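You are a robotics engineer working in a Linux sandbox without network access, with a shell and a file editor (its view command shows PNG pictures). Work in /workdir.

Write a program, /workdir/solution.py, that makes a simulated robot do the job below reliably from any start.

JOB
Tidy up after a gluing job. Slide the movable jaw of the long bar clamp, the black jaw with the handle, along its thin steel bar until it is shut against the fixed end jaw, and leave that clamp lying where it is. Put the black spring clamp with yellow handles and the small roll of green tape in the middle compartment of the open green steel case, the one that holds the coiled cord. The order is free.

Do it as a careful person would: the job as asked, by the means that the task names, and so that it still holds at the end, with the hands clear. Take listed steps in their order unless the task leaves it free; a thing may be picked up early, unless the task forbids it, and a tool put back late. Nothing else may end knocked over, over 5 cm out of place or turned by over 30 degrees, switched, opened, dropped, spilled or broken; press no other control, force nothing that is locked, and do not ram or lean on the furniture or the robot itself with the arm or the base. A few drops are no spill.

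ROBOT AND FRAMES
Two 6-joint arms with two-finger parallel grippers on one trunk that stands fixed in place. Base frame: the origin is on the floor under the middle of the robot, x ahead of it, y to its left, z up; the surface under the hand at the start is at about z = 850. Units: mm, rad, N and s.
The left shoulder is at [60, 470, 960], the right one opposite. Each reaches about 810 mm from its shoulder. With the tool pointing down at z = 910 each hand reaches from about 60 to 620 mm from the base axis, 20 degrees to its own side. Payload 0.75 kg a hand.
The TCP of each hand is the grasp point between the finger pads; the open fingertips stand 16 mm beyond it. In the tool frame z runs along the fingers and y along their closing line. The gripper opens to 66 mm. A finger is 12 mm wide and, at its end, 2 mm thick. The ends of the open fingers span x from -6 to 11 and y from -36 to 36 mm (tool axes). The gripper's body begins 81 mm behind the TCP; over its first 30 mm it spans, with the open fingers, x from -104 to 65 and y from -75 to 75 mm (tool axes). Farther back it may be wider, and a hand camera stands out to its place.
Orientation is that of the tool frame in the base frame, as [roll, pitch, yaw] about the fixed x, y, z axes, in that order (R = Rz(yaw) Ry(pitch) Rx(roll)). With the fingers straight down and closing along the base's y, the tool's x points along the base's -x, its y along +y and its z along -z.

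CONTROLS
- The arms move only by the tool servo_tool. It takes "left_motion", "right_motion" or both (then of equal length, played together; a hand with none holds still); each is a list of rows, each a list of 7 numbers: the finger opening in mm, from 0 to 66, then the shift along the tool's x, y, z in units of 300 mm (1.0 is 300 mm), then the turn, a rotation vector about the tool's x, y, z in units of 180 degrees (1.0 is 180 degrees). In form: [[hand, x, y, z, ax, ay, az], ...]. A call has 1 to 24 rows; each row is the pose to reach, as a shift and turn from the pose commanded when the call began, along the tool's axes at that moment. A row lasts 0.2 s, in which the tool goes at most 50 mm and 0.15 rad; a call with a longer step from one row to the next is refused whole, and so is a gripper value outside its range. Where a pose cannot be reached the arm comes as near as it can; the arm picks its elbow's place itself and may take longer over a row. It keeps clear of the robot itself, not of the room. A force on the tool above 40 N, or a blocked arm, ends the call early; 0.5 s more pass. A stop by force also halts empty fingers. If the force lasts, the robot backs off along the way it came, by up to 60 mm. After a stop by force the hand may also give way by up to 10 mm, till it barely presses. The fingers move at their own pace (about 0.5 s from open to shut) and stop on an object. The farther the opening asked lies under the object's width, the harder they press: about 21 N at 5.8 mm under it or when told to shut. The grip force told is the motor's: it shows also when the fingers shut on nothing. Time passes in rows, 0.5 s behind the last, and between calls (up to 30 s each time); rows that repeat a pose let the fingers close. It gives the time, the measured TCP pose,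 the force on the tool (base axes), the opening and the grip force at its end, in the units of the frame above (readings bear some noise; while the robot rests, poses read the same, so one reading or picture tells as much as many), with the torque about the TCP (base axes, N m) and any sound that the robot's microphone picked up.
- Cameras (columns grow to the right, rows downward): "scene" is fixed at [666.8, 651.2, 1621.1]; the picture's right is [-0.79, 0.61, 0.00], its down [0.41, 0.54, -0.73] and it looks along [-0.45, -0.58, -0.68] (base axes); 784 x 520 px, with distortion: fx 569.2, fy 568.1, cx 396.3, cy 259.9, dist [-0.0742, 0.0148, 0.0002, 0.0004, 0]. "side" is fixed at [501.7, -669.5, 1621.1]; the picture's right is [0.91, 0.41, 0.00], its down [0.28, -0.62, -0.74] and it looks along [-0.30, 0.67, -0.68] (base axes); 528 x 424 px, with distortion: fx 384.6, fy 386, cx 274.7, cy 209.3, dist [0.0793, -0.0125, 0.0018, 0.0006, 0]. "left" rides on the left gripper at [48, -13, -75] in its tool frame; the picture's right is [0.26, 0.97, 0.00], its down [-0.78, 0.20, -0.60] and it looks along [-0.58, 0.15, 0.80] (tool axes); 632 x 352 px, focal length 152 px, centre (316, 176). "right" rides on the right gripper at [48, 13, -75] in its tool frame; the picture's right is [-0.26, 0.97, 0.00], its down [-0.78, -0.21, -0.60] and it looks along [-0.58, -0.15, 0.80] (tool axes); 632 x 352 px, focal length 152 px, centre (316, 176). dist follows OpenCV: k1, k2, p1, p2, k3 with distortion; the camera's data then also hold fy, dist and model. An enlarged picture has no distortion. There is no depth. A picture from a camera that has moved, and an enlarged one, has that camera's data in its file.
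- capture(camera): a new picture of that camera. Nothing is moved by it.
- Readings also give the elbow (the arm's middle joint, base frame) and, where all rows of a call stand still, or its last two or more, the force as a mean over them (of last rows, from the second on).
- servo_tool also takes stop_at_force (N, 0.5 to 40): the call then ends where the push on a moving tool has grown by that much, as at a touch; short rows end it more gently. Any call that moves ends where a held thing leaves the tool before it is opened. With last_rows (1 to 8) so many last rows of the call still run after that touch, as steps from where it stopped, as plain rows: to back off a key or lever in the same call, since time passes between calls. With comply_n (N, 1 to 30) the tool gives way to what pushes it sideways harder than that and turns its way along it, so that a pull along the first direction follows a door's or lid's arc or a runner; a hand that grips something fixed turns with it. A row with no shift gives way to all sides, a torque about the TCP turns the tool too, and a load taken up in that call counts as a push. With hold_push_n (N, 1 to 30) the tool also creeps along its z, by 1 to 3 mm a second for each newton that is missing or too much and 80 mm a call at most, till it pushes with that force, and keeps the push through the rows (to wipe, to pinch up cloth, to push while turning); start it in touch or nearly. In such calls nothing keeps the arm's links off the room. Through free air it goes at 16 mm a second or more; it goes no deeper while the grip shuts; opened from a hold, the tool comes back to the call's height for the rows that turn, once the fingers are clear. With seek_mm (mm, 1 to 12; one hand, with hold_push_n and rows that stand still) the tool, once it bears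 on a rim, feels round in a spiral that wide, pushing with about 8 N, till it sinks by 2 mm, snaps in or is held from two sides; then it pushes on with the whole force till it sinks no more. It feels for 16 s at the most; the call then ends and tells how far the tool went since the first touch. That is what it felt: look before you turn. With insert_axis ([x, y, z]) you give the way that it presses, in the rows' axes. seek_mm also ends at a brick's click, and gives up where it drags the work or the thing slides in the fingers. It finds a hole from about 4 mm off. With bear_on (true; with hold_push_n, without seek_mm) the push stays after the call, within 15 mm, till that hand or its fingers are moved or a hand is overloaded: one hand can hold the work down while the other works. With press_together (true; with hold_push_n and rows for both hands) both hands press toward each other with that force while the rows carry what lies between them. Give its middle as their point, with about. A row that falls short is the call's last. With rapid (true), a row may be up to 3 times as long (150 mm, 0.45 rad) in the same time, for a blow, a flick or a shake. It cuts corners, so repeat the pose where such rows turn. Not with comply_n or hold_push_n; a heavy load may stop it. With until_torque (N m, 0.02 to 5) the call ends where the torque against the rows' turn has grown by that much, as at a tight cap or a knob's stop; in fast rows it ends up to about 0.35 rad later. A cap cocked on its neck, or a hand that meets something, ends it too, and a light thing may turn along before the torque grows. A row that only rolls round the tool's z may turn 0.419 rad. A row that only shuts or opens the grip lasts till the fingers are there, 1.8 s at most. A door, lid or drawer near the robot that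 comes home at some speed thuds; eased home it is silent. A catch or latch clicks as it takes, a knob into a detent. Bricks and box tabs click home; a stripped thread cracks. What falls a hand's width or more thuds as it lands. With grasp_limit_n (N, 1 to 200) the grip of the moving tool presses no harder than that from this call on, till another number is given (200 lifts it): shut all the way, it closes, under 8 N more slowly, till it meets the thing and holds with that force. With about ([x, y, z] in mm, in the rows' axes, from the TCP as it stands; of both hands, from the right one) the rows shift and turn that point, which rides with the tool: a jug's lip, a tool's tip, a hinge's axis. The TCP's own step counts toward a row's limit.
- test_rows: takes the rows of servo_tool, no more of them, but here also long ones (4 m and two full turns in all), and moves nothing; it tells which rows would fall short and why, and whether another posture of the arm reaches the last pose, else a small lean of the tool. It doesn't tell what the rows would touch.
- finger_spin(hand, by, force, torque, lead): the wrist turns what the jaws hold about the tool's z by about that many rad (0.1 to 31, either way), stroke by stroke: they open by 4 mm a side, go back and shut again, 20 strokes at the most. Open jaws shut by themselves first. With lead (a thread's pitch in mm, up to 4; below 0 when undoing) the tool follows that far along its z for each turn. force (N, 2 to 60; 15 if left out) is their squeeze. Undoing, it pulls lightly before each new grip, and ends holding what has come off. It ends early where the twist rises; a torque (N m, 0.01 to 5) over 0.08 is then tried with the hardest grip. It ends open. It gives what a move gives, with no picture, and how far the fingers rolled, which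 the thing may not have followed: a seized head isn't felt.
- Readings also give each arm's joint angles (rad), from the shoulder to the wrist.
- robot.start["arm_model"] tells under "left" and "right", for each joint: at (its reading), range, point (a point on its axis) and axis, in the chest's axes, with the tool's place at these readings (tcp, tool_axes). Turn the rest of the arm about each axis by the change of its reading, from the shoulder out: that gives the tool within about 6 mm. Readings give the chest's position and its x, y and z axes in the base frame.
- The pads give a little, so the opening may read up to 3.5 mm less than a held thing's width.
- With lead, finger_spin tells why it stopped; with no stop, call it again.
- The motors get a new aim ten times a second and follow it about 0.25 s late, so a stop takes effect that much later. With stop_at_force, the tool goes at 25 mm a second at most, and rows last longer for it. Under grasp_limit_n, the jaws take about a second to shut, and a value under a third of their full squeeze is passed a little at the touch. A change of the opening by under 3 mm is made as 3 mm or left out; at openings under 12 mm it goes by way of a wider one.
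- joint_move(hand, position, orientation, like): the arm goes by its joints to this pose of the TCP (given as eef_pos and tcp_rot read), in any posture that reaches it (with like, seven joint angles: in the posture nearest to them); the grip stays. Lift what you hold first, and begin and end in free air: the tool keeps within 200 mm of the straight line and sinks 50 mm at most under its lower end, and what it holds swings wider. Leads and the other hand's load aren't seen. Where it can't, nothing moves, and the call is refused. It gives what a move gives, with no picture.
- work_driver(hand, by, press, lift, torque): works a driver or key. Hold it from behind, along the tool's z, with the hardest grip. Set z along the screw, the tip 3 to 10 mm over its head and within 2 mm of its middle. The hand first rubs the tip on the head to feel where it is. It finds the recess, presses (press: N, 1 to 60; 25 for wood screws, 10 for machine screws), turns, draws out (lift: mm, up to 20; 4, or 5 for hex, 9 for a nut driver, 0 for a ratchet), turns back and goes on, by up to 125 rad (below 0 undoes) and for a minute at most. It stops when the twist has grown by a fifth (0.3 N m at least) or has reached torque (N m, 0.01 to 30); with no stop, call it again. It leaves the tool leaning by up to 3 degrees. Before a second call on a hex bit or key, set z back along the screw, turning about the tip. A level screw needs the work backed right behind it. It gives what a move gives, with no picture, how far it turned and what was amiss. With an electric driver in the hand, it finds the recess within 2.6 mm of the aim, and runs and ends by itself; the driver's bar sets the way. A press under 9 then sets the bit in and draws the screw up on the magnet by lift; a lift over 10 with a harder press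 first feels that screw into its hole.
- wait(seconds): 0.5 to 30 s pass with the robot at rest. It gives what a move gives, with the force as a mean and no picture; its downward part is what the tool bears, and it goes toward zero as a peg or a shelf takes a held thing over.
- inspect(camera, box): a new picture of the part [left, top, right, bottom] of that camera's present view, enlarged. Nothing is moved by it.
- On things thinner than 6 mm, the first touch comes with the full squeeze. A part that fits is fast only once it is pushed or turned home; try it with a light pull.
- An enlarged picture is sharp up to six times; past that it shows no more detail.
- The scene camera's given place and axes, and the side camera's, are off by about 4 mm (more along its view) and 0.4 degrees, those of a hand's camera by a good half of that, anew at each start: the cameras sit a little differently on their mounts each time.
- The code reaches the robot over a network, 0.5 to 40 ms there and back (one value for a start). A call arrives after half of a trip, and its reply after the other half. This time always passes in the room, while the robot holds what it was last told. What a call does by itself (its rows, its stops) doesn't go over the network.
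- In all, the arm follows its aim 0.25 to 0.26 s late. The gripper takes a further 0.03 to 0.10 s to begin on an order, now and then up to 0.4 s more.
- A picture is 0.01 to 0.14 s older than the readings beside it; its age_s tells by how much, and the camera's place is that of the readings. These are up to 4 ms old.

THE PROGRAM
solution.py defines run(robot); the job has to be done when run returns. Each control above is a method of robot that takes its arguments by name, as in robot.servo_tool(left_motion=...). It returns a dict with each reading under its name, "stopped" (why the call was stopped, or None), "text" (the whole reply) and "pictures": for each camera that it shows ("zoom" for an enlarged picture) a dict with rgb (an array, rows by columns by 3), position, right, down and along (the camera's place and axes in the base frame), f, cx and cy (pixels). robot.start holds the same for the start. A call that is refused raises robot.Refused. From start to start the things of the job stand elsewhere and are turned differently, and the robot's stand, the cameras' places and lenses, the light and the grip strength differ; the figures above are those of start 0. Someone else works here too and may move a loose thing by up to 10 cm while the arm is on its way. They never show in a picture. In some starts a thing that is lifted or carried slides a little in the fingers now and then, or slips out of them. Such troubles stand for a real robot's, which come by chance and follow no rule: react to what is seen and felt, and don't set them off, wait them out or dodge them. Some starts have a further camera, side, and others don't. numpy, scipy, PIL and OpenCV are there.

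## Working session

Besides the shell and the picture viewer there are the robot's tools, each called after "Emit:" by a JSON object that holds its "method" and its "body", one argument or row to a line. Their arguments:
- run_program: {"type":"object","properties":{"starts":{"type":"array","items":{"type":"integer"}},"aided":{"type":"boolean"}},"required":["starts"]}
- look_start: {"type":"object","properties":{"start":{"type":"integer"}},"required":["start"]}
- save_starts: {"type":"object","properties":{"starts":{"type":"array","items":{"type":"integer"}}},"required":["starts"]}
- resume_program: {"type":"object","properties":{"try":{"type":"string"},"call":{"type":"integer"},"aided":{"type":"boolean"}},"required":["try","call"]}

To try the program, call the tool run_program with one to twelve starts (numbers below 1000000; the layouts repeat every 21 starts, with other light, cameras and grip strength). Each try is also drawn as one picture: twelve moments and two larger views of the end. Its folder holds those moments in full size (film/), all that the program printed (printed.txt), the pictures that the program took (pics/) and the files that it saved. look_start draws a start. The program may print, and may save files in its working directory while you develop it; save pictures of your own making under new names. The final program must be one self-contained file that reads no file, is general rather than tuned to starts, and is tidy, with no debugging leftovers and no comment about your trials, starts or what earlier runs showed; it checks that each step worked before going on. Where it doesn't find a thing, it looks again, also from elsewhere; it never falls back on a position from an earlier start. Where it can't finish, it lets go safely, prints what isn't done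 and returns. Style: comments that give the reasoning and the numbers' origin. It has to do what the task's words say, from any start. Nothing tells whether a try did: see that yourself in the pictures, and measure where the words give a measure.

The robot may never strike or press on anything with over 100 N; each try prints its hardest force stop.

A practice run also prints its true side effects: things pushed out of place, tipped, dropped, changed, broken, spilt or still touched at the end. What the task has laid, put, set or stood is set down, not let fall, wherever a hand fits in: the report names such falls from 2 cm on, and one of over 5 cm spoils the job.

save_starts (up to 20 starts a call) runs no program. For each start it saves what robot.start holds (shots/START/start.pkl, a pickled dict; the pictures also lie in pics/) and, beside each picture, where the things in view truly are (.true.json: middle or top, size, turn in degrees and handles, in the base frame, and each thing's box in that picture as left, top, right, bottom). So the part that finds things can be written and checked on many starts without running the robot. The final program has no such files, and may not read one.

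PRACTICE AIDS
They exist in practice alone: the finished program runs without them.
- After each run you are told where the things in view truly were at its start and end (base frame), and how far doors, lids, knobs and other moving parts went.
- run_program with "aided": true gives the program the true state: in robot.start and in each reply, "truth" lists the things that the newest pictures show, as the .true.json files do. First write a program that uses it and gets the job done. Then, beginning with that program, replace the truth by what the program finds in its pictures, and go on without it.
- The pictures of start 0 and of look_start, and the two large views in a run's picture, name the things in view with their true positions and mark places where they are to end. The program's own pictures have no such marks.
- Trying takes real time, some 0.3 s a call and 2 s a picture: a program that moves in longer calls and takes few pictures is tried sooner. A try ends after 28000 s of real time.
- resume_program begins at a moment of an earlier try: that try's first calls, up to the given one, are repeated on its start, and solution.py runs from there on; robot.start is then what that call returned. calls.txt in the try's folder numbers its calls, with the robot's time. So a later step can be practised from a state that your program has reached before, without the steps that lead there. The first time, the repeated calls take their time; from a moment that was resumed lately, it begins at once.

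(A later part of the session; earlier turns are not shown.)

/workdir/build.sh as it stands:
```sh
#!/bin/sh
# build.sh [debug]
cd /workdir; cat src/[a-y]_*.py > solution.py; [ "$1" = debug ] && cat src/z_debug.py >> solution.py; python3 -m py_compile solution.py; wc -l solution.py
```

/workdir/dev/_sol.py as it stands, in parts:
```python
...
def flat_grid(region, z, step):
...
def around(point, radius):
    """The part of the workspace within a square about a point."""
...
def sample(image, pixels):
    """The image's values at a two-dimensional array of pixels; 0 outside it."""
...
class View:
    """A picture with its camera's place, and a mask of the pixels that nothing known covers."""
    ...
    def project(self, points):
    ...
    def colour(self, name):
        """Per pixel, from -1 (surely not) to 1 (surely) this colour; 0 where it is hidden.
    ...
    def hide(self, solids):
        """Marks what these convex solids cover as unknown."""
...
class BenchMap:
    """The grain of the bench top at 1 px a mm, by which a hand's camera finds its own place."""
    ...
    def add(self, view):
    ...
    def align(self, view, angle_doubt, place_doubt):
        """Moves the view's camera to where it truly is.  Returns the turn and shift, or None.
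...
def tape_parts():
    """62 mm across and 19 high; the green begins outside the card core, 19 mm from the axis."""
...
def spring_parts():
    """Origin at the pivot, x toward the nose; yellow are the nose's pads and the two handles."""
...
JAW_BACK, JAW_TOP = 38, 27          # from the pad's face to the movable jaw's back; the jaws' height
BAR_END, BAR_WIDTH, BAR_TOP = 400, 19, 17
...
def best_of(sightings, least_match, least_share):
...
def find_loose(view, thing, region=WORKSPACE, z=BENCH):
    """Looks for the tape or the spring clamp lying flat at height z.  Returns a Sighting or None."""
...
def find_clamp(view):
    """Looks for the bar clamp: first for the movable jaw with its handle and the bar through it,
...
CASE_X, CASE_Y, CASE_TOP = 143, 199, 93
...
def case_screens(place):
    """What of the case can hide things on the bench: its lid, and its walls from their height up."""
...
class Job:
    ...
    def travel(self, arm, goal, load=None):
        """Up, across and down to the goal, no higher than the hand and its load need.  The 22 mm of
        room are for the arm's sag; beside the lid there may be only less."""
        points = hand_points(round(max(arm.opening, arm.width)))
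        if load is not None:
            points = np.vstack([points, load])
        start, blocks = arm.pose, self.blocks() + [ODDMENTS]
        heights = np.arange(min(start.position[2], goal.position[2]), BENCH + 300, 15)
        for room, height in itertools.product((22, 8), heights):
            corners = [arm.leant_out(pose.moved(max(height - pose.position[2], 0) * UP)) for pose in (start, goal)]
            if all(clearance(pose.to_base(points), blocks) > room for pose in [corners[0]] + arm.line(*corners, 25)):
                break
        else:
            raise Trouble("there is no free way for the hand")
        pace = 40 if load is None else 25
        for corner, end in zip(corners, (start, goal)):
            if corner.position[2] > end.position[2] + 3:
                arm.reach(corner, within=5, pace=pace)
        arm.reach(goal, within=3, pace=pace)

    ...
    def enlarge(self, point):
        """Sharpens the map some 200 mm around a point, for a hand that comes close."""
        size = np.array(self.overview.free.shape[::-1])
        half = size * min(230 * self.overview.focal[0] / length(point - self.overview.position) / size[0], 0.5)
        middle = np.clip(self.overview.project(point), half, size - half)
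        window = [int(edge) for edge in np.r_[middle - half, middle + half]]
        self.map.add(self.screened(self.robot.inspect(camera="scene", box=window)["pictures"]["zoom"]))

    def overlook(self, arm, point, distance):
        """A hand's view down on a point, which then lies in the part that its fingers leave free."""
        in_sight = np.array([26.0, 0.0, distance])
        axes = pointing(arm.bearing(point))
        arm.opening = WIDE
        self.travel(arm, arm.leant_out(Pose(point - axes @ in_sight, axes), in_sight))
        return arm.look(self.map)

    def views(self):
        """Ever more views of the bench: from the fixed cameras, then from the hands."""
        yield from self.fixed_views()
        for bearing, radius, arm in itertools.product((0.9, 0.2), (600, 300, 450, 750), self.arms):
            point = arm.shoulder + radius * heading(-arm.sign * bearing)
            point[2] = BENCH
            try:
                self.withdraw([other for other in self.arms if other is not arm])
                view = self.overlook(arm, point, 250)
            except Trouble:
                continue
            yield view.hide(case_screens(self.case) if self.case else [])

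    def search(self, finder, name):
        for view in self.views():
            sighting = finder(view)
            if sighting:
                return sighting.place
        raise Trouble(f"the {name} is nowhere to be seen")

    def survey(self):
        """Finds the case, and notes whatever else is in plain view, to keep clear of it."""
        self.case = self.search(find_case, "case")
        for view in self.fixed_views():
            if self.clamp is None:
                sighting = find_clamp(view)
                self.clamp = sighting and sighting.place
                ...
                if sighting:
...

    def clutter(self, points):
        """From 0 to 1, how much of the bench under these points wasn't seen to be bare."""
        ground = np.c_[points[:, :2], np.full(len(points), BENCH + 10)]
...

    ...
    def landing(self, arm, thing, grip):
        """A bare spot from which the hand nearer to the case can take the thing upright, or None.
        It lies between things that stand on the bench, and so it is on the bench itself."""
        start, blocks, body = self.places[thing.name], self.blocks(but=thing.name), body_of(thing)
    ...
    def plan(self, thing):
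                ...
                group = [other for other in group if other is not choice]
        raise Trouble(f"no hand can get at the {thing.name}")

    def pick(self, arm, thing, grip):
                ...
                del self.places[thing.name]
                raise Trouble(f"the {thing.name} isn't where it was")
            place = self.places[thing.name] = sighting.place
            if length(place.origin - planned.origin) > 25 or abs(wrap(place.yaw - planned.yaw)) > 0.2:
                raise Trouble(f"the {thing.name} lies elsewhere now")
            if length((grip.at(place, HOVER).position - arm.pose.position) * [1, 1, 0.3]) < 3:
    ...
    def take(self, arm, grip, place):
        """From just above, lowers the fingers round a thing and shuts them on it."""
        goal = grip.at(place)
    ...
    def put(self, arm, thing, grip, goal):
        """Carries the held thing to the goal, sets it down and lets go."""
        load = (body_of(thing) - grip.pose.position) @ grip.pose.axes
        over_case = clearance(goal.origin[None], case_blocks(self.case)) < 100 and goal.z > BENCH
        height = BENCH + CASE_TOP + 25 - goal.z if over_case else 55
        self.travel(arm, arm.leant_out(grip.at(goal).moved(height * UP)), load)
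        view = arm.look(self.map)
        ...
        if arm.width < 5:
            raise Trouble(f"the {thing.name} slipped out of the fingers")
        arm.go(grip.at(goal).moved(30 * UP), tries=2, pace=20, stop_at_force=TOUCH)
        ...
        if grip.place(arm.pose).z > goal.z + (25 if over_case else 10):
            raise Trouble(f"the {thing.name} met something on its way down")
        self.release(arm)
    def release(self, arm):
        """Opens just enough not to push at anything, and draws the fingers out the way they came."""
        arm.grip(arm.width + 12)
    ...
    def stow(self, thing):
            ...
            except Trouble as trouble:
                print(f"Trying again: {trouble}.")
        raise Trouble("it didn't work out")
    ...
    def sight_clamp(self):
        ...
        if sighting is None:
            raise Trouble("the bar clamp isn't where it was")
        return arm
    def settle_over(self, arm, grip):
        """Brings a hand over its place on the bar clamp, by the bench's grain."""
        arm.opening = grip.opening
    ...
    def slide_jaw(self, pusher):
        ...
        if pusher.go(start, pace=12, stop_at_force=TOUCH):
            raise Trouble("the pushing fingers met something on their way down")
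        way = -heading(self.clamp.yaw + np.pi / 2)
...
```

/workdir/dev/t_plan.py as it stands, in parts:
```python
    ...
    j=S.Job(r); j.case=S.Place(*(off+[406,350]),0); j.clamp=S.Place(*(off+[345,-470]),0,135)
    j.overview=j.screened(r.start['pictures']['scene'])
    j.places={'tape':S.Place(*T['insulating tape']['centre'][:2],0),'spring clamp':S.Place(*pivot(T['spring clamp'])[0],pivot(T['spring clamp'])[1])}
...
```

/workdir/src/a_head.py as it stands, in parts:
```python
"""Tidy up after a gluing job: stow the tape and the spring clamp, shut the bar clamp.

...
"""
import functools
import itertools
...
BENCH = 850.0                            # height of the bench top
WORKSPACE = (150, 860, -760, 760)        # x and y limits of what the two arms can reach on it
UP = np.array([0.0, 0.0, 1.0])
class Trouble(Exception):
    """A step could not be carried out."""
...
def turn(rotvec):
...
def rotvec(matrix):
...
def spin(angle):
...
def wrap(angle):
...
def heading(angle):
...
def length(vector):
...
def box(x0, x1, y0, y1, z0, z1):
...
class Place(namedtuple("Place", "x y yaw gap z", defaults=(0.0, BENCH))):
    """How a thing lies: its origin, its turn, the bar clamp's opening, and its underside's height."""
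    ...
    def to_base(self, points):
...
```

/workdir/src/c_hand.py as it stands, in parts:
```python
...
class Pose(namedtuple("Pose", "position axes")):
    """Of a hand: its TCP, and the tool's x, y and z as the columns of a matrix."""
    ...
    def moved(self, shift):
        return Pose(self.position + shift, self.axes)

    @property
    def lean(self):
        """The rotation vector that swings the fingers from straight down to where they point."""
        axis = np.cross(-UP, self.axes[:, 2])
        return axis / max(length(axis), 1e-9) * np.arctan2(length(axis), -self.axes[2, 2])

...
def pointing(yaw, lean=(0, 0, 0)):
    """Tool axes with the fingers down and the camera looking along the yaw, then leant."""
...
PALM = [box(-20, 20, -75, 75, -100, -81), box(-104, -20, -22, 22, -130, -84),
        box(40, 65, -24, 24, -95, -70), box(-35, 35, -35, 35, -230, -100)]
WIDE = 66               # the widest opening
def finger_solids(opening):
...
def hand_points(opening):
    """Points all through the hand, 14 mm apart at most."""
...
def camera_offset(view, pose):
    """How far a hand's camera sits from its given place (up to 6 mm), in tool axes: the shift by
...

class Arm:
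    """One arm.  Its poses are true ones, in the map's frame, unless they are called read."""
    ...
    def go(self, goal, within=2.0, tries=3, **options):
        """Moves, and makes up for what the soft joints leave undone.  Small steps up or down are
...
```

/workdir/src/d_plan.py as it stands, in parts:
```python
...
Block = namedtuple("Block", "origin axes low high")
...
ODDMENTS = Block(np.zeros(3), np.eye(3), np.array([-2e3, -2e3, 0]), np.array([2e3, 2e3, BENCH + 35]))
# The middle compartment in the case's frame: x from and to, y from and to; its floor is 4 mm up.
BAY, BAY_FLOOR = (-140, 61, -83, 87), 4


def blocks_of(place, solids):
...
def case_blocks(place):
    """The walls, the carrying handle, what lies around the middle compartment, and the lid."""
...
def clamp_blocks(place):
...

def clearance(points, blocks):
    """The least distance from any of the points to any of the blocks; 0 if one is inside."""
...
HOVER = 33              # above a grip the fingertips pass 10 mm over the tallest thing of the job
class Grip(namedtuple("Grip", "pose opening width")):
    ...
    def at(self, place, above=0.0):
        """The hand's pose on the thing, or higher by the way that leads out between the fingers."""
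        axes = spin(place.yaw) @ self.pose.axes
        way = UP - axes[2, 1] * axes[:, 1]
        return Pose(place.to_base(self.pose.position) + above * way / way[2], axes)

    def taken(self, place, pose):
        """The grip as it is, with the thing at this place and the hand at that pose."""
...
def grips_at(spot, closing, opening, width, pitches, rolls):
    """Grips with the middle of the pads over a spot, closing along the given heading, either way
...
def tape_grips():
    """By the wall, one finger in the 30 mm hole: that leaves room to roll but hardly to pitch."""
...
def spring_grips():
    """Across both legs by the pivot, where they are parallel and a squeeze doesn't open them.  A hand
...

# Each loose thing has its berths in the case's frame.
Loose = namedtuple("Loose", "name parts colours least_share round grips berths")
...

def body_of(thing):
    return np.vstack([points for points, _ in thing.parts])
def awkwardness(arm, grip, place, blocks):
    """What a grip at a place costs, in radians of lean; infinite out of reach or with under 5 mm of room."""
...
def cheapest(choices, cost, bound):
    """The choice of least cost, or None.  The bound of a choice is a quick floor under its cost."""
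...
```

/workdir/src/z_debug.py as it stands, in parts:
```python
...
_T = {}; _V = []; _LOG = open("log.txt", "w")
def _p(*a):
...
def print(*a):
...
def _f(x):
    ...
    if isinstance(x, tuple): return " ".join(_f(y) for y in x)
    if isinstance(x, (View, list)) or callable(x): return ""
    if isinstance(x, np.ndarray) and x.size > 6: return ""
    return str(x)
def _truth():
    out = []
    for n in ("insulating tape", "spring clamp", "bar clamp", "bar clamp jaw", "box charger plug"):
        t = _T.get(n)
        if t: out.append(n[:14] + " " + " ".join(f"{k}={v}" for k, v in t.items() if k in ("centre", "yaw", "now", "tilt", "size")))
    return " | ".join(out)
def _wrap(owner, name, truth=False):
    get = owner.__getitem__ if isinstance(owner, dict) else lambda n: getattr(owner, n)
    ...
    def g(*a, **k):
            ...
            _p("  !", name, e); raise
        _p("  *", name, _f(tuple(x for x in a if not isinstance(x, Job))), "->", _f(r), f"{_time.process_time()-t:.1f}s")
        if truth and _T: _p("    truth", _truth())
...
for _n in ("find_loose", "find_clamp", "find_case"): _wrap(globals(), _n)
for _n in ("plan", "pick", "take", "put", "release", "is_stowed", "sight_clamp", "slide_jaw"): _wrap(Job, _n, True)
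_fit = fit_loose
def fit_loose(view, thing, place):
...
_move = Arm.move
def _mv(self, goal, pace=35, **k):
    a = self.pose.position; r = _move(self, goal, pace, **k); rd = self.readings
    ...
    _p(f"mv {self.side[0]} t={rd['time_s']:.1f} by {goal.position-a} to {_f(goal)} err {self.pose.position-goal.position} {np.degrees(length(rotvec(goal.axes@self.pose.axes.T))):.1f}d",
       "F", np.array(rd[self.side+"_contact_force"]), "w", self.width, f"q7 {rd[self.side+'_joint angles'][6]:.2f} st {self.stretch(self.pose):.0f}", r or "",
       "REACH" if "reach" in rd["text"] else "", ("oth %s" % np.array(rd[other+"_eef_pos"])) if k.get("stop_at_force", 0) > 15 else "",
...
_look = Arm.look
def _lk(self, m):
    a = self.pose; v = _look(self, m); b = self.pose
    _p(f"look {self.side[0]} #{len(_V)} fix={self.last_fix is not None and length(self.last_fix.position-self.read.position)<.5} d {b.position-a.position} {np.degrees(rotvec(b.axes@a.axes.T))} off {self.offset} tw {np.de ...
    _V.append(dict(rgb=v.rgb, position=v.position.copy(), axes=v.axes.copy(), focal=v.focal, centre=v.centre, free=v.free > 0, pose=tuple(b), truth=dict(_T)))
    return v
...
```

View /workdir/dev/tmp2.png

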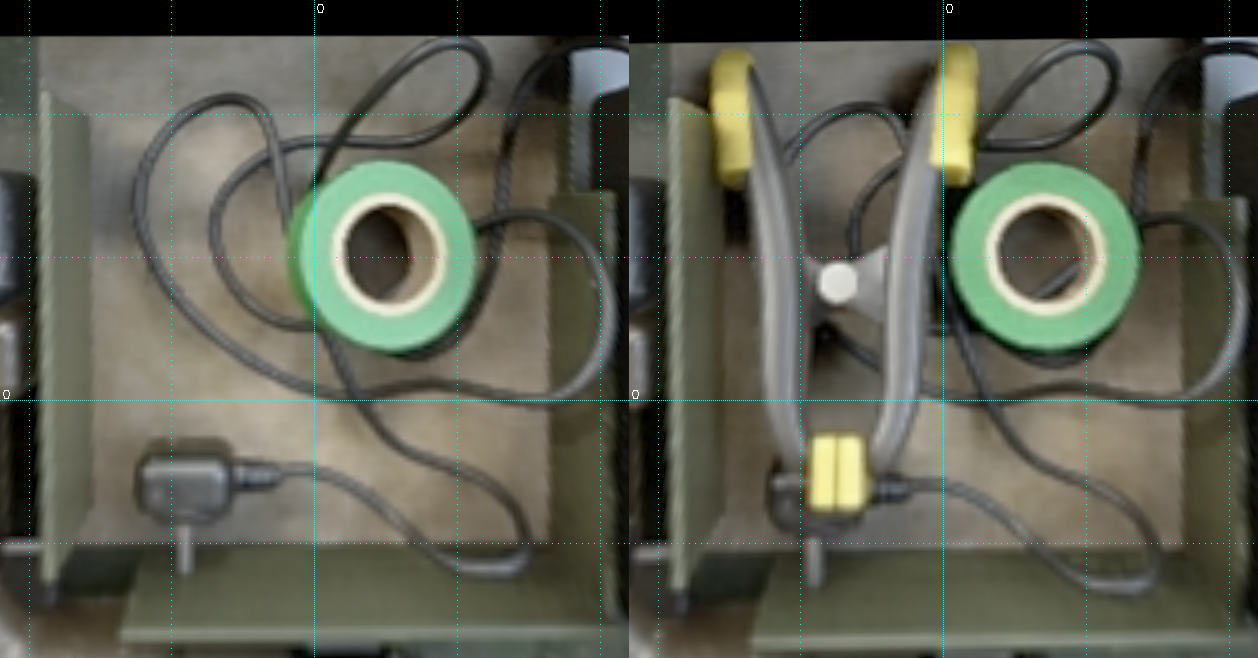

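```bash
cd /workdir; python3 - <<'E'
import re
p='src/c_hand.py'; s=open(p).read()
old=s[s.index("class Arm:"):]
new='''Fix = namedtuple("Fix", "spot twist offset")


class Arm:
    """One arm.  Its poses are true ones, in the map's frame, unless they are called read."""

    HAND = 200          # from the wrist's centre to the TCP, by the arm's model
    REACH = 585         # from the shoulder to the wrist: 606 less room for the sag and the errors
    ROLL = 2.9          # of the wrist either way, short of its stop at 3.05
    TOUCH = 12          # N: the joints' friction alone can show as some 10 N on the way down

    def __init__(self, robot, side, readings):
        self.robot, self.side, self.readings = robot, side, readings
        self.sign = 1 if side == "left" else -1
        self.shoulder = np.array([60.0, 470.0 * self.sign, 960.0])
        self.opening = WIDE
        self.fixes = []         # how the hand lay off its readings, wherever that was measured
        self.mount = camera_offset(View(robot.start["pictures"][side]), self.read)

    @property
    def read(self):
        return Pose(np.array(self.readings[self.side + "_eef_pos"], float),
                    Rotation.from_euler("xyz", self.readings[self.side + "_tcp_rot"]).as_matrix())

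    @property
    def pose(self):
        return self.corrected(self.read, 1)

    @property
    def width(self):
        return self.readings[self.side + "_grip_width"]

    @property
    def holds(self):
        return self.opening == 0 and self.width > 5

    def bearing(self, point):
        return np.arctan2(point[1] - self.shoulder[1], point[0] - self.shoulder[0])

    def corrected(self, pose, sign):
        """The true pose for a read one (sign 1), or the other way round (-1), mostly by the nearest
        fix.  The twist comes from the joints, so it is kept in axes that swing with the arm."""
        if not self.fixes:
            return pose
        spots, twists, offsets = map(np.array, zip(*self.fixes))
        weights = (((spots - pose.position[:2]) ** 2).sum(1) + 20 ** 2) ** -2
        weights *= sign / weights.sum()
        twist = spin(self.bearing(pose.position)) @ (weights @ twists)
        return Pose(pose.position + weights @ offsets, turn(twist) @ pose.axes)

    def roll(self, pose):
        return wrap(pose.yaw - self.bearing(pose.position))

    def stretch(self, pose):
        return length(self.corrected(pose, -1).to_base([0, 0, -self.HAND]) - self.shoulder)

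    def reaches(self, pose):
        """A lean takes some of the wrist's roll, about half its own angle."""
        return self.stretch(pose) <= self.REACH and abs(self.roll(pose)) + length(pose.lean) / 2 < self.ROLL

    def leant_out(self, pose, about=(0, 0, 0)):
        """The pose, swung outward about a point in tool axes till the wrist is within reach."""
        point = pose.to_base(about)
        for angle in np.arange(0, 1.0, 0.02):
            axes = turn(angle * heading(self.bearing(point) - np.pi / 2)) @ pose.axes
            leant = Pose(point - axes @ about, axes)
            if self.stretch(leant) <= self.REACH:
                return leant
        raise Trouble(f"the {self.side} arm can't reach {np.round(point)}")

    def solids(self):
        """Hulls of the whole arm, whose links are some 90 mm thick, to mask it in other views."""
        pose, cube = self.pose, box(-45, 45, -45, 45, -45, 45)
        wrist = pose.to_base([0, 0, -self.HAND])
        joints = [self.shoulder - 100 * UP, self.readings[self.side + "_elbow"], wrist]
        links = [np.vstack([cube + a, cube + b]) for a, b in zip(joints, joints[1:])]
        return links + [pose.to_base(np.vstack(part)) for part in (PALM, finger_solids(self.width + 10))]

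    def look(self, bench_map=None):
        """A view from this hand.  Where it shows enough of the mapped bench, it makes a new fix."""
        view = View(self.robot.capture(camera=self.side)["pictures"][self.side])
        read, pose = self.read, self.pose
        camera = (view.position - read.position) @ read.axes + self.mount
        view.shift(pose.axes @ read.axes.T, pose.to_base(camera) - view.position)
        view.hide([pose.to_base(solid) for solid in finger_solids(self.width)])
        if bench_map:
            spot = read.position[:2]
            elsewhere = [fix for fix in self.fixes if length(fix.spot - spot) > 100]
            # Near an earlier fix little doubt is left; without one the hand may be 6 degrees off.
            change = (len(elsewhere) < len(self.fixes) and bench_map.align(view, 0.025, 4)
                      or bench_map.align(view, 0.08, 8))
            if change:
                axes = change[0] @ pose.axes
                twist = rotvec(axes @ read.axes.T) @ spin(self.bearing(spot))
                self.fixes = elsewhere + [Fix(spot, twist, view.position - axes @ camera - read.position)]
        return view

    def line(self, start, goal, pace):
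        """Poses on the straight way, pace mm apart at most.  The wrist rolls clear of its stop."""
        (roll0, lean0), (roll1, lean1) = [(self.roll(pose), pose.lean) for pose in (start, goal)]
        count = int(length(goal.position - start.position) / pace) + 1
        while True:
            poses = []
            for share in np.linspace(0, 1, count + 1):
                position = start.position + share * (goal.position - start.position)
                yaw = self.bearing(position) + roll0 + share * (roll1 - roll0)
                poses.append(Pose(position, pointing(yaw, lean0 + share * (lean1 - lean0))))
            step = max(length(rotvec(a.axes.T @ b.axes)) for a, b in zip(poses, poses[1:]))
            if step < 0.13:         # a row may turn by 0.15
                return poses[1:]
            count = int(count * step / 0.12) + 1

    def send(self, rows, **options):
        try:
            reply = self.robot.servo_tool(**{self.side + "_motion": np.array(rows, float).tolist()}, **options)
        except self.robot.Refused as refusal:
            raise Trouble(f"a move was refused ({refusal})") from refusal
        self.readings.update(reply)
        return reply["stopped"]

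    def grip(self, opening):
        self.opening = float(np.clip(opening, 0, WIDE))
        self.send([[self.opening, 0, 0, 0, 0, 0, 0]] * 2)

    def move(self, goal, pace, **options):
        """One straight move by what is still missing.  Returns why it was stopped, or None."""
        origin = self.read
        poses = self.line(origin, self.corrected(goal, -1), pace)
        for first in range(0, len(poses), 24):
            batch = poses[first:first + 24]
            stopped = self.send([[self.opening, *(pose.position - origin.position) @ origin.axes / 300,
                                  *rotvec(origin.axes.T @ pose.axes) / np.pi] for pose in batch], **options)
            if stopped:
                return stopped
            origin = batch[-1]
        return None

    def is_at(self, goal, within):
        """Small steps up or down are lost in the joints' friction, so height counts for half."""
        pose = self.pose
        return (length((goal.position - pose.position) * [1, 1, 0.5]) < within
                and length(rotvec(goal.axes @ pose.axes.T)) < 0.05)

    def reach(self, goal, within=2.0, pace=35):
        """Moves through free air, and makes up for what the soft joints leave undone."""
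        for _ in range(3):
            stopped = self.move(goal, pace)
            if stopped:
                raise Trouble(f"the {self.side} hand was stopped ({stopped})")
            if self.is_at(goal, within):
                return
        if length(goal.position - self.pose.position) > 25:
            raise Trouble(f"the {self.side} hand fell short")

    def feel_toward(self, goal, within=2.0, pace=12):
        """Moves slowly, up to the goal or a touch, and returns the way that is left.  Friction can
        feel like a touch, so one counts only if the hand gets no farther on trying again."""
        for _ in range(4):
            before = self.pose.position
            stopped = self.move(goal, pace, stop_at_force=self.TOUCH)
            if self.is_at(goal, within) or (stopped and length(self.pose.position - before) < 2):
                break
        return length(goal.position - self.pose.position)
'''
s=s.replace(old,new); open(p,'w').write(s)

p='src/d_plan.py'; s=open(p).read()
s=s.replace('''def clearance(points, blocks):''','''def hand_blocks(pose, opening):
    return [Block(pose.position, pose.axes, points.min(0), points.max(0))
            for points in finger_solids(opening) + PALM]


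def clearance(points, blocks):''')
old=s[s.index("# Each loose thing has its berths"):s.index("def body_of")]
s=s.replace(old,'''# A berth is a place in the case's frame, about a cord's thickness or two above the floor.  The clamp
# lies along the compartment's right side with its nose short of the plug, and the tape left of it.
# The least share is how much of a thing has to be in sight to tell it from other things.
Loose = namedtuple("Loose", "name parts colours least_share round grips berths")
SPRING = Loose("spring clamp", spring_parts(), ["yellow", "black"], 0.7, False, spring_grips(),
               [Place(-53, -20, 0.0, z=BAY_FLOOR + 8)])
TAPE = Loose("tape", tape_parts(), ["green"], 0.45, True, tape_grips(),
             [Place(-40, 44, yaw, z=BAY_FLOOR + 10) for yaw in np.radians(np.arange(0, 360, 20))])


''')
open(p,'w').write(s)
E
cat > src/e_job.py <<'E'


# --------------------------------------------------------------------------------------- job

class Bench:
    """What is known of the bench and the things on it, and how the hands get about and look."""

    def __init__(self, robot):
        self.robot = robot
        readings = dict(robot.start)        # every reply tells of both arms
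        self.arms = [Arm(robot, side, readings) for side in ("left", "right")]
        self.map = BenchMap()
        self.overview = None        # the latest view of the scene camera
        self.case = self.clamp = None
        self.places = {}            # of the loose things by name, as far as they are known
        self.failed = []            # hand poses at which a grip came to nothing

    def other(self, arm):
        return next(other for other in self.arms if other is not arm)

    def nearest(self, point):
        return min(self.arms, key=lambda arm: length(arm.shoulder - point))

    def blocks(self, but=None):
        blocks = case_blocks(self.case) if self.case else []
        if self.clamp and but != "bar clamp":
            blocks += clamp_blocks(self.clamp)
        for thing in (SPRING, TAPE):
            if thing.name in self.places and thing.name != but:
                blocks += blocks_of(self.places[thing.name], [points for points, _ in thing.parts])
        return blocks

    def travel(self, arm, goal, load=None):
        """Up, across and down to the goal, no higher than the hand and its load need.  The 22 mm of
        room are for the arm's sag; beside the lid there may be only less."""
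        points = hand_points(round(max(arm.opening, arm.width)))
        if load is not None:
            points = np.vstack([points, load])
        start, blocks = arm.pose, self.blocks() + [ODDMENTS]
        heights = np.arange(min(start.position[2], goal.position[2]), BENCH + 300, 15)
        for room, height in itertools.product((22, 8), heights):
            corners = [arm.leant_out(end.moved(max(height - end.position[2], 0) * UP)) for end in (start, goal)]
            way = [corners[0]] + arm.line(*corners, 25)
            if all(clearance(pose.to_base(points), blocks) > room for pose in way):
                break
        else:
            raise Trouble("there is no free way for the hand")
        pace = 40 if load is None else 25
        for corner, end in zip(corners, (start, goal)):
            if corner.position[2] > end.position[2] + 3:
                arm.reach(corner, 5, pace)
        arm.reach(goal, 3, pace)

    def withdraw(self, *arms):
        """Takes hands back over the robot's own stand, out of the way and out of the view."""
        for arm in arms or self.arms:
            rest = Pose(np.array([130.0, 230.0 * arm.sign, BENCH + 250]), pointing(0.0))
            if length(rest.position - arm.pose.position) > 30:
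                self.travel(arm, rest)

    def screened(self, picture):
        screens = [solid for arm in self.arms for solid in arm.solids()]
        return View(picture).hide(screens + (case_screens(self.case) if self.case else []))

    def fixed_views(self):
        self.withdraw()
        self.overview = self.screened(self.robot.capture(camera="scene")["pictures"]["scene"])
        self.map.add(self.overview)
        yield self.overview
        if "side" in self.robot.start["pictures"]:
            view = self.screened(self.robot.capture(camera="side")["pictures"]["side"])
            self.map.align(view, 0.012, 6)          # the errors of two fixed cameras together
            yield view

    def enlarge(self, point):
        """Sharpens the map some 200 mm around a point, for a hand that comes close."""
        size = np.array(self.overview.free.shape[::-1])
        pixels_per_mm = self.overview.focal[0] / length(point - self.overview.position)
        half = size * min(230 * pixels_per_mm / size[0], 0.5)
        middle = np.clip(self.overview.project(point), half, size - half)
        window = [int(edge) for edge in np.r_[middle - half, middle + half]]
        self.map.add(self.screened(self.robot.inspect(camera="scene", box=window)["pictures"]["zoom"]))

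    def overlook(self, arm, point, distance):
        """A hand's view down on a point, which then lies in the part that its fingers leave free."""
        in_sight = np.array([26.0, 0.0, distance])
        axes = pointing(arm.bearing(point))
        arm.opening = WIDE
        self.travel(arm, arm.leant_out(Pose(point - axes @ in_sight, axes), in_sight))
        return arm.look(self.map).hide(self.other(arm).solids())

    def views(self):
        """Ever more views of the bench: from the fixed cameras, then from the hands."""
        yield from self.fixed_views()
        for bearing, radius, arm in itertools.product((0.9, 0.2), (600, 300, 450, 750), self.arms):
            point = arm.shoulder + radius * heading(-arm.sign * bearing)
            point[2] = BENCH
            try:
                self.withdraw(self.other(arm))
                view = self.overlook(arm, point, 250)
            except Trouble:
                continue
            yield view.hide(case_screens(self.case) if self.case else [])

    def search(self, finder, name):
        for view in self.views():
            sighting = finder(view)
            if sighting:
                return sighting.place
        raise Trouble(f"the {name} is nowhere to be seen")

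    def survey(self):
        """Finds the case, and notes whatever else is in plain view, to keep clear of it."""
        self.case = self.search(find_case, "case")
        for view in self.fixed_views():
            sighting = self.clamp is None and find_clamp(view)
            if sighting:
                self.clamp = sighting.place
            for thing in (SPRING, TAPE):
                sighting = thing.name not in self.places and find_loose(view, thing)
                if sighting:
                    self.places[thing.name] = sighting.place
        for place in self.places.values():
            self.enlarge(place.origin)

    def clutter(self, points):
        """From 0 to 1, how much of the bench under these points wasn't seen to be bare."""
        ground = np.c_[points[:, :2], np.full(len(points), BENCH + 10)]
        return float(1 - sample(self.overview.colour("bare"), self.overview.project(ground[None])).mean()) / 2

    def take(self, arm, grip, place):
        """From just above, lowers the fingers round a thing and shuts them on it."""
        goal = grip.at(place)
        if arm.feel_toward(goal) < 7:
            arm.grip(0)
            if abs(arm.width - grip.width) < 5:         # the pads give by up to 3.5 mm
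                return
        self.failed.append(goal)
        self.release(arm, grip.opening)
        raise Trouble("the fingers didn't get hold as they should")

    def release(self, arm, opening=None):
        """Opens just enough not to push at anything, and draws the fingers out the way they came."""
        arm.grip(opening or arm.width + 12)
        arm.reach(arm.pose.drawn_out(HOVER + 10), 4, 15)


class Stowing:
    """Puts the spring clamp and the tape in the middle compartment."""

    def __init__(self, bench):
        self.bench = bench

    def berth(self, arm, thing, grip):
        """The thing's place in the compartment that suits this grip best, or None."""
        case, blocks = self.bench.case, self.bench.blocks(but=thing.name)
        places = [Place(*case.to_base([berth.x, berth.y, 0])[:2], case.yaw + berth.yaw, z=BENCH + berth.z)
                  for berth in thing.berths]
        loosened = grip._replace(opening=round(min(grip.width + 12, WIDE)))
        return cheapest(places, lambda place: awkwardness(arm, loosened, place, blocks), lambda _: 0)

    def landing(self, arm, thing, grip):
        """A bare spot from which the hand nearer to the case can take the thing upright, or None.
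        It lies between things that stand on the bench, and so it is on the bench itself."""
        bench, body = self.bench, body_of(thing)
        start, blocks = bench.places[thing.name], bench.blocks(but=thing.name)
        standing = [start.to_base(body), bench.case.to_base(box(-CASE_X, CASE_X, -CASE_Y, CASE_Y, 0, 0))]
        if bench.clamp:
            standing.append(bench.clamp.to_base([[0, 0, 0], [0, BAR_END, 0]]))
        sides = ConvexHull(np.vstack(standing)[:, :2]).equations
        shoulder = bench.nearest(bench.case.origin).shoulder
        spots = [spot for spot in flat_grid(WORKSPACE, BENCH, 25).reshape(-1, 3)
                 if length((spot - shoulder)[:2]) < 540 and (sides @ [*spot[:2], 1]).max() < -40]
        places = [Place(x, y, start.yaw + swing) for x, y, _ in spots for swing in np.radians(np.arange(0, 360, 20))]

        def way(place):
            return length(place.origin - start.origin) / 1000 + 0.05 * abs(wrap(place.yaw - start.yaw))

        def cost(place):
            points = place.to_base(body)
            room = clearance(points, blocks)
            if room < 15 or (points[:, :2] @ sides[:, :2].T + sides[:, 2]).max() > -15:
                return np.inf
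            return way(place) + bench.clutter(points) + 8 / room + awkwardness(arm, grip, place, blocks)

        return cheapest(places, cost, lambda place: way(place) + length(grip.pose.lean))

    def plan(self, thing):
        """An arm, a grip and a goal: the compartment, which only a hand within 12 degrees of upright
        fits into, or else a spot on the way to it."""
        bench = self.bench
        place, blocks = bench.places[thing.name], bench.blocks(but=thing.name)
        choices = [(arm, grip) for arm in bench.arms for grip in thing.grips]

        def lean(choice):
            return length(choice[1].pose.lean)

        def cost(choice):
            arm, grip = choice
            value = awkwardness(arm, grip, place, blocks)
            if value < np.inf:
                pose, span = grip.at(place), grip.opening / 2 + 8
                value += 0.3 * bench.clutter(pose.to_base(box(-8, 12, -span, span, 15, 15)))
                value += 0.3 * sum(length(pose.position - old.position) < 15
                                   and length(rotvec(pose.axes @ old.axes.T)) < 0.4 for old in bench.failed)
                value += 0.5 * (grip.width < 15)        # by one leg, the clamp hangs askew
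            return value

        stower = bench.nearest(bench.case.origin)
        upright = [choice for choice in choices if choice[0] is stower and lean(choice) < 0.21]
        for group, goal_for in ((upright, self.berth), (choices, self.landing)):
            for _ in range(6):
                choice = cheapest(group, cost, lean)
                if choice is None:
                    break
                goal = goal_for(choice[0], thing, choice[1])
                if goal:
                    return *choice, goal
                group = [other for other in group if other is not choice]
        raise Trouble(f"no hand can get at the {thing.name}")

    def pick(self, arm, thing, grip):
        """Closes in on the thing by sight and takes hold of it.  Returns where it lay."""
        bench = self.bench
        place = planned = bench.places[thing.name]
        arm.opening = grip.opening
        bench.travel(arm, arm.leant_out(grip.at(place, HOVER).moved(45 * UP)))
        for _ in range(5):
            view = arm.look(bench.map)
            sighting = (best_of([fit_loose(view, thing, place)], 0.55, 0.25)
                        or find_loose(view, thing, around(place.origin, 200), place.z))
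            if sighting is None:
                del bench.places[thing.name]
                raise Trouble(f"the {thing.name} isn't where it was")
            place = bench.places[thing.name] = sighting.place
            if length(place.origin - planned.origin) > 25 or abs(wrap(place.yaw - planned.yaw)) > 0.2:
                raise Trouble(f"the {thing.name} lies elsewhere now")
            if length((grip.at(place, HOVER).position - arm.pose.position) * [1, 1, 0.3]) < 3:
                break
            arm.reach(grip.at(place, HOVER))
        bench.take(arm, grip, place)
        return bench.places.pop(thing.name)

    def put(self, arm, thing, grip, goal):
        """Carries the held thing to the goal, sets it down and lets go.

        The case is entered up to 22 mm nearer the compartment's middle, clear of the walls.  At a
        height of 50 mm, between the plug's top and the dividers', the thing moves over its berth.
        """
        bench, body = self.bench, body_of(thing)
        into_case = goal.z > BENCH
        low = goal._replace(z=BENCH + (50 if into_case else 30))
        entry, high = low, low._replace(z=BENCH + 55)
        if into_case:
            inward = bench.case.to_base(BAY_MIDDLE) - goal.to_base((body.min(0) + body.max(0)) / 2)
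            x, y = goal.origin[:2] + inward[:2] * min(22 / length(inward[:2]), 1)
            entry = low._replace(x=x, y=y)
            high = entry._replace(z=BENCH + CASE_TOP + 25)
        bench.travel(arm, arm.leant_out(grip.at(high)), (body - grip.pose.position) @ grip.pose.axes)
        view = arm.look(None if into_case else bench.map)
        expected = grip.place(arm.pose)
        sighting = best_of([fit_loose(view, thing, expected)], 0.5, 0.25)
        if sighting:                # it may have slid in the fingers
            grip = grip.taken(sighting.place, grip.at(expected))
        if arm.feel_toward(grip.at(entry), 4, 20) > 15:
            raise Trouble(f"the {thing.name} met something on its way down")
        if into_case:
            arm.feel_toward(grip.at(low), 4)
        short = arm.feel_toward(grip.at(goal), 3, 10)
        if not arm.holds:
            raise Trouble(f"the {thing.name} slipped out of the fingers")
        if short > (30 if into_case else 15):       # in the case, it may rest on the cord's loops
            raise Trouble(f"the {thing.name} met something on its way down")
        bench.places[thing.name] = goal
        bench.release(arm)

    def shift(self, thing, arm, grip, goal):
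        """Picks and puts.  What can't be put down at the goal goes back to where it came from."""
        self.bench.withdraw(self.bench.other(arm))
        start = self.pick(arm, thing, grip)
        grip = grip.taken(start, arm.pose)
        try:
            self.put(arm, thing, grip, goal)
        except Trouble:
            if arm.holds:
                self.put(arm, thing, grip, start)
            raise

    def missing(self):
        """Looks into the compartment, which also gives the hand a fix there.  Returns the things
        that aren't in it: of those that are, the bright colour shows over 500 square mm at least,
        a quarter of the tape's face and half of what is yellow on the clamp."""
        bench, step = self.bench, 2.0
        middle = bench.case.to_base(BAY_MIDDLE)
        arm = bench.nearest(middle)
        bench.withdraw(bench.other(arm))
        view = bench.overlook(arm, middle, 190)
        pixels = view.project(bench.case.to_base(flat_grid(BAY, BAY_MIDDLE[2], step)))
        things = [thing for thing in (SPRING, TAPE)
                  if (sample(view.colour(thing.colours[0]), pixels) > 0.5).sum() * step ** 2 < 500]
        for thing in things:
            if thing.name in bench.places and bench.places[thing.name].z > BENCH:
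                del bench.places[thing.name]
        return things

    def run(self):
        """The clamp goes first, for it needs its room, unless the tape is in its way."""
        bench = self.bench
        things, put_off = self.missing(), None
        for _ in range(14):
            if not things:
                return
            thing = things[-1] if things[0] is put_off else things[0]
            put_off = thing
            try:
                if thing.name not in bench.places:
                    bench.places[thing.name] = bench.search(lambda view: find_loose(view, thing), thing.name)
                    bench.enlarge(bench.places[thing.name].origin)
                steps = self.plan(thing)
                put_off = None
                self.shift(thing, *steps)
            except Trouble as trouble:
                print(f"Trying again: {trouble}.")
                bench.let_go()
            if thing.name not in bench.places or bench.places[thing.name].z > BENCH:
                things = self.missing()
        if things:
            raise Trouble("the " + " and the ".join(thing.name for thing in things) + " didn't get into the case")


class Shutting:
    """Shuts the bar clamp: one hand holds the bar's free end, the other pushes the jaw."""

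    SHUT = 3            # a gap as small as this can't be told from none in a hand's picture
    RUN_UP = 22         # from the jaw's back to the TCP of the shut fingers, which are 18 mm thick there

    def __init__(self, bench):
        self.bench = bench

    def measure(self):
        """Looks down on the jaws with the hand that is nearer to them, and returns that hand."""
        bench = self.bench
        if bench.clamp is None:
            bench.clamp = bench.search(find_clamp, "bar clamp")
        jaws = bench.clamp.to_base([-30, bench.clamp.gap / 2 + 20, JAW_TOP])
        arm = bench.nearest(jaws)
        if not bench.other(arm).holds:
            bench.withdraw(bench.other(arm))
        sighting = find_clamp(bench.overlook(arm, jaws, 130))
        bench.clamp = sighting and sighting.place
        if sighting is None:
            raise Trouble("the bar clamp isn't where it was")
        return arm

    def choose(self, arm, grips, blocks):
        grip = cheapest(grips, lambda grip: awkwardness(arm, grip, self.bench.clamp, blocks),
                        lambda grip: length(grip.pose.lean))
        if grip is None:
            raise Trouble(f"the {arm.side} hand can't get at the bar clamp")
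        return grip

    def push_grip(self, pusher):
        """Shut fingers behind the jaw, close to the bar so that it doesn't jam, across from the handle."""
        spot = -34, self.bench.clamp.gap + JAW_BACK + self.RUN_UP
        grips = grips_at(spot, np.pi / 2, 0, 0, np.arange(-0.6, 0.61, 0.1), [0])
        return self.choose(pusher, grips, self.bench.blocks(but="bar clamp"))

    def settle_over(self, arm, grip):
        """Brings a hand over its place on the bar clamp, by the bench's grain."""
        bench = self.bench
        arm.opening = grip.opening
        bench.travel(arm, arm.leant_out(grip.at(bench.clamp, HOVER).moved(25 * UP)))
        arm.look(bench.map)
        arm.reach(grip.at(bench.clamp, HOVER))

    def hold(self, holder):
        bench = self.bench
        pushing = self.push_grip(bench.other(holder)).at(bench.clamp)
        blocks = bench.blocks(but="bar clamp") + hand_blocks(pushing, 0) + hand_blocks(pushing.moved(60 * UP), 0)
        grips = [grip for back in (30, 60, 90) for grip in
                 grips_at((0, BAR_END - back), 0.0, 50, BAR_WIDTH, np.arange(-0.8, 0.81, 0.1), (-0.15, 0, 0.15))]
        grip = self.choose(holder, grips, blocks)
        self.settle_over(holder, grip)
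        bench.take(holder, grip, bench.clamp)

    def push(self, pusher, holder):
        """Pushes the jaw to 8 mm short of home, then on in small steps till the holding arm, which
        is soft, begins to go along: then the jaw has met the fixed one."""
        clamp, grip = self.bench.clamp, self.push_grip(pusher)
        self.settle_over(pusher, grip)
        start = grip.at(clamp).moved(4 * UP)        # the fingertips mustn't scrape the bench
        if pusher.feel_toward(start) > 7:
            raise Trouble("the pushing fingers met something on their way down")
        way = -heading(clamp.yaw + np.pi / 2)
        home = clamp.gap + self.RUN_UP - 9
        held_at = holder.pose.position
        for stroke in np.linspace(0, home - 8, int(home / 45) + 2)[1:]:
            pusher.move(start.moved(stroke * way), 8, stop_at_force=20)
        home += (holder.pose.position - held_at) @ way
        held_at = holder.pose.position
        for stroke in np.arange(home - 3, home + 15, 4):
            stopped = pusher.move(start.moved(stroke * way), 8, stop_at_force=20)
            if stopped or (holder.pose.position - held_at) @ way > 2.5:
                break
        pusher.reach(pusher.pose.moved(-12 * way), 6, 10)
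        pusher.reach(pusher.pose.moved(50 * UP), 6)

    def run(self):
        bench = self.bench
        if bench.clamp:
            for along in (80, BAR_END - 60):
                bench.enlarge(bench.clamp.to_base([40, along, 0]))
        for attempts_left in range(4, -1, -1):
            try:
                pusher = self.measure()
                if bench.clamp.gap < self.SHUT:
                    return
                if attempts_left:
                    holder = bench.other(pusher)
                    self.hold(holder)
                    self.measure()          # taking hold may have shifted it
                    self.push(pusher, holder)
                    bench.release(holder)
            except Trouble as trouble:
                print(f"Trying again: {trouble}.")
                bench.let_go()
        raise Trouble("the bar clamp wasn't seen to be shut")


def run(robot):
    bench = Bench(robot)

    def stow():
        bench.survey()
        Stowing(bench).run()

    for step in (stow, Shutting(bench).run, bench.withdraw):
        try:
            step()
        except Trouble as trouble:
            print(f"Not done: {trouble}.")
            bench.let_go()
E
python3 - <<'E'
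p='/workdir/src/e_job.py'; s=open(p).read()
s=s.replace('''        arm.reach(arm.pose.drawn_out(HOVER + 10), 4, 15)
''','''        arm.reach(arm.pose.drawn_out(HOVER + 10), 4, 15)

    def let_go(self):
        """After a trouble, opens any shut hand.  What it holds is first lowered till it is borne."""
        for arm in self.arms:
            if arm.opening == 0:
                with contextlib.suppress(Trouble):
                    if arm.holds:
                        pose = arm.pose
                        arm.feel_toward(pose.moved(min(BENCH + 22 - pose.position[2], 0) * UP), 5)
                    self.release(arm)
''')
open(p,'w').write(s)
p='/workdir/src/a_head.py'; s=open(p).read()
s=s.replace("import functools","import contextlib\nimport functools"); open(p,'w').write(s)
p='/workdir/src/c_hand.py'; s=open(p).read()
s=s.replace('''        return Pose(self.position + shift, self.axes)
''','''        return Pose(self.position + shift, self.axes)

    def drawn_out(self, height):
        """Raised by the steepest way that doesn't press a finger on what stands between the two."""
        way = UP - self.axes[2, 1] * self.axes[:, 1]
        return self.moved(height * way / way[2])
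''')
open(p,'w').write(s)
p='/workdir/src/d_plan.py'; s=open(p).read()
s=s.replace('''        """The hand's pose on the thing, or higher by the way that leads out between the fingers."""
        axes = spin(place.yaw) @ self.pose.axes
        way = UP - axes[2, 1] * axes[:, 1]
        return Pose(place.to_base(self.pose.position) + above * way / way[2], axes)
''','''        """The hand's pose on the thing at this place, or on its way there."""
        return Pose(place.to_base(self.pose.position), spin(place.yaw) @ self.pose.axes).drawn_out(above)
''')
s=s.replace('''BAY, BAY_FLOOR = (-140, 61, -83, 87), 4
''','''BAY, BAY_FLOOR = (-140, 61, -83, 87), 4
BAY_MIDDLE = np.array([(BAY[0] + BAY[1]) / 2, (BAY[2] + BAY[3]) / 2, 32])      # at half the dividers' height
''')
open(p,'w').write(s)
p='/workdir/src/z_debug.py'; s=open(p).read()
s=s.replace("isinstance(x, Job)","isinstance(x, (Bench, Stowing, Shutting))")
s=s.replace('''for _n in ("plan", "pick", "take", "put", "release", "is_stowed", "sight_clamp", "slide_jaw"): _wrap(Job, _n, True)''','''for _n in ("take", "release", "let_go"): _wrap(Bench, _n, True)
for _n in ("plan", "pick", "put", "missing"): _wrap(Stowing, _n, _n == "missing")
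for _n in ("measure", "push", "choose"): _wrap(Shutting, _n, _n != "choose")''')
s=s.replace("    if isinstance(x, (View, list)) or callable(x): return \"\"","    if isinstance(x, list) and x and isinstance(x[0], Loose): return str([t.name for t in x])\n    if isinstance(x, (View, list)) or callable(x): return \"\"")
s=s.replace("def _mv(self, goal, pace=35, **k)","def _mv(self, goal, pace, **k)").replace('r or "",','(r or "")[:90],')
old=s[s.index("def _lk("):s.index("    _V.append")]
s=s.replace(old,'''def _lk(self, m=None):
    a = self.pose; f0 = self.fixes; v = _look(self, m); b = self.pose
    _p(f"look {self.side[0]} #{len(_V)} fix={self.fixes is not f0} d {b.position-a.position} {np.degrees(rotvec(b.axes@a.axes.T))} off {b.position-self.read.position} tw {np.degrees(rotvec(b.axes@self.read.axes.T))}")
''')
old=s[s.index("def _truth"):s.index("def _wrap")]
s=s.replace(old,'''def _truth():
    out = []
    for n, a in (("insulating tape", "T"), ("spring clamp", "S"), ("bar clamp", "B"), ("bar clamp jaw", "J"), ("box charger plug", "P")):
        t = _T.get(n)
        if t: out.append(a + " " + ",".join(f"{v:.0f}" for v in t["centre"]) + "".join(f" {k[0]}{t[k]}" for k in ("yaw", "now", "tilt") if k in t))
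    return " | ".join(out)
''')
open(p,'w').write(s)
E
cat dev/t_plan.py; ./build.sh debug; python3 -c "import solution"; rm -f log.txt
```

```text
from data import *
import time,sys
S=load(); np.set_printoptions(precision=1,suppress=True)
class R: pass
for s in eval(sys.argv[1]):
    r=R(); r.start=start(s); T=truth(s); off=np.array(T['steel case middle bay']['top'][:2])-[367,355]
    j=S.Job(r); j.case=S.Place(*(off+[406,350]),0); j.clamp=S.Place(*(off+[345,-470]),0,135)
    j.overview=j.screened(r.start['pictures']['scene'])
    j.places={'tape':S.Place(*T['insulating tape']['centre'][:2],0),'spring clamp':S.Place(*pivot(T['spring clamp'])[0],pivot(T['spring clamp'])[1])}
    out=f'{s} {off}'
    for th in (S.TAPE,S.SPRING):
        for k in range(3):
            t=time.time()
            try: arm,g,goal=j.plan(th)
            except S.Trouble as e: out+=' FAIL '+str(e); break
            p=j.places[th.name]
            out+=f' | {th.name[0]} ({p.x:.0f},{p.y:.0f},{np.degrees(p.yaw):.0f}) {arm.side[0]} w{g.width} lean{np.degrees(S.length(g.pose.lean)):.0f} c{S.awkwardness(arm,g,p,j.blocks(th.name)):.2f} {time.time()-t:.0f}s'
            if goal.z>850: out+=f' bay c{S.awkwardness(arm,g,goal,j.blocks(th.name)):.2f}'; break
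            j.places[th.name]=goal
        del j.places[th.name]
    print(out,flush=True)
1510 solution.py
```

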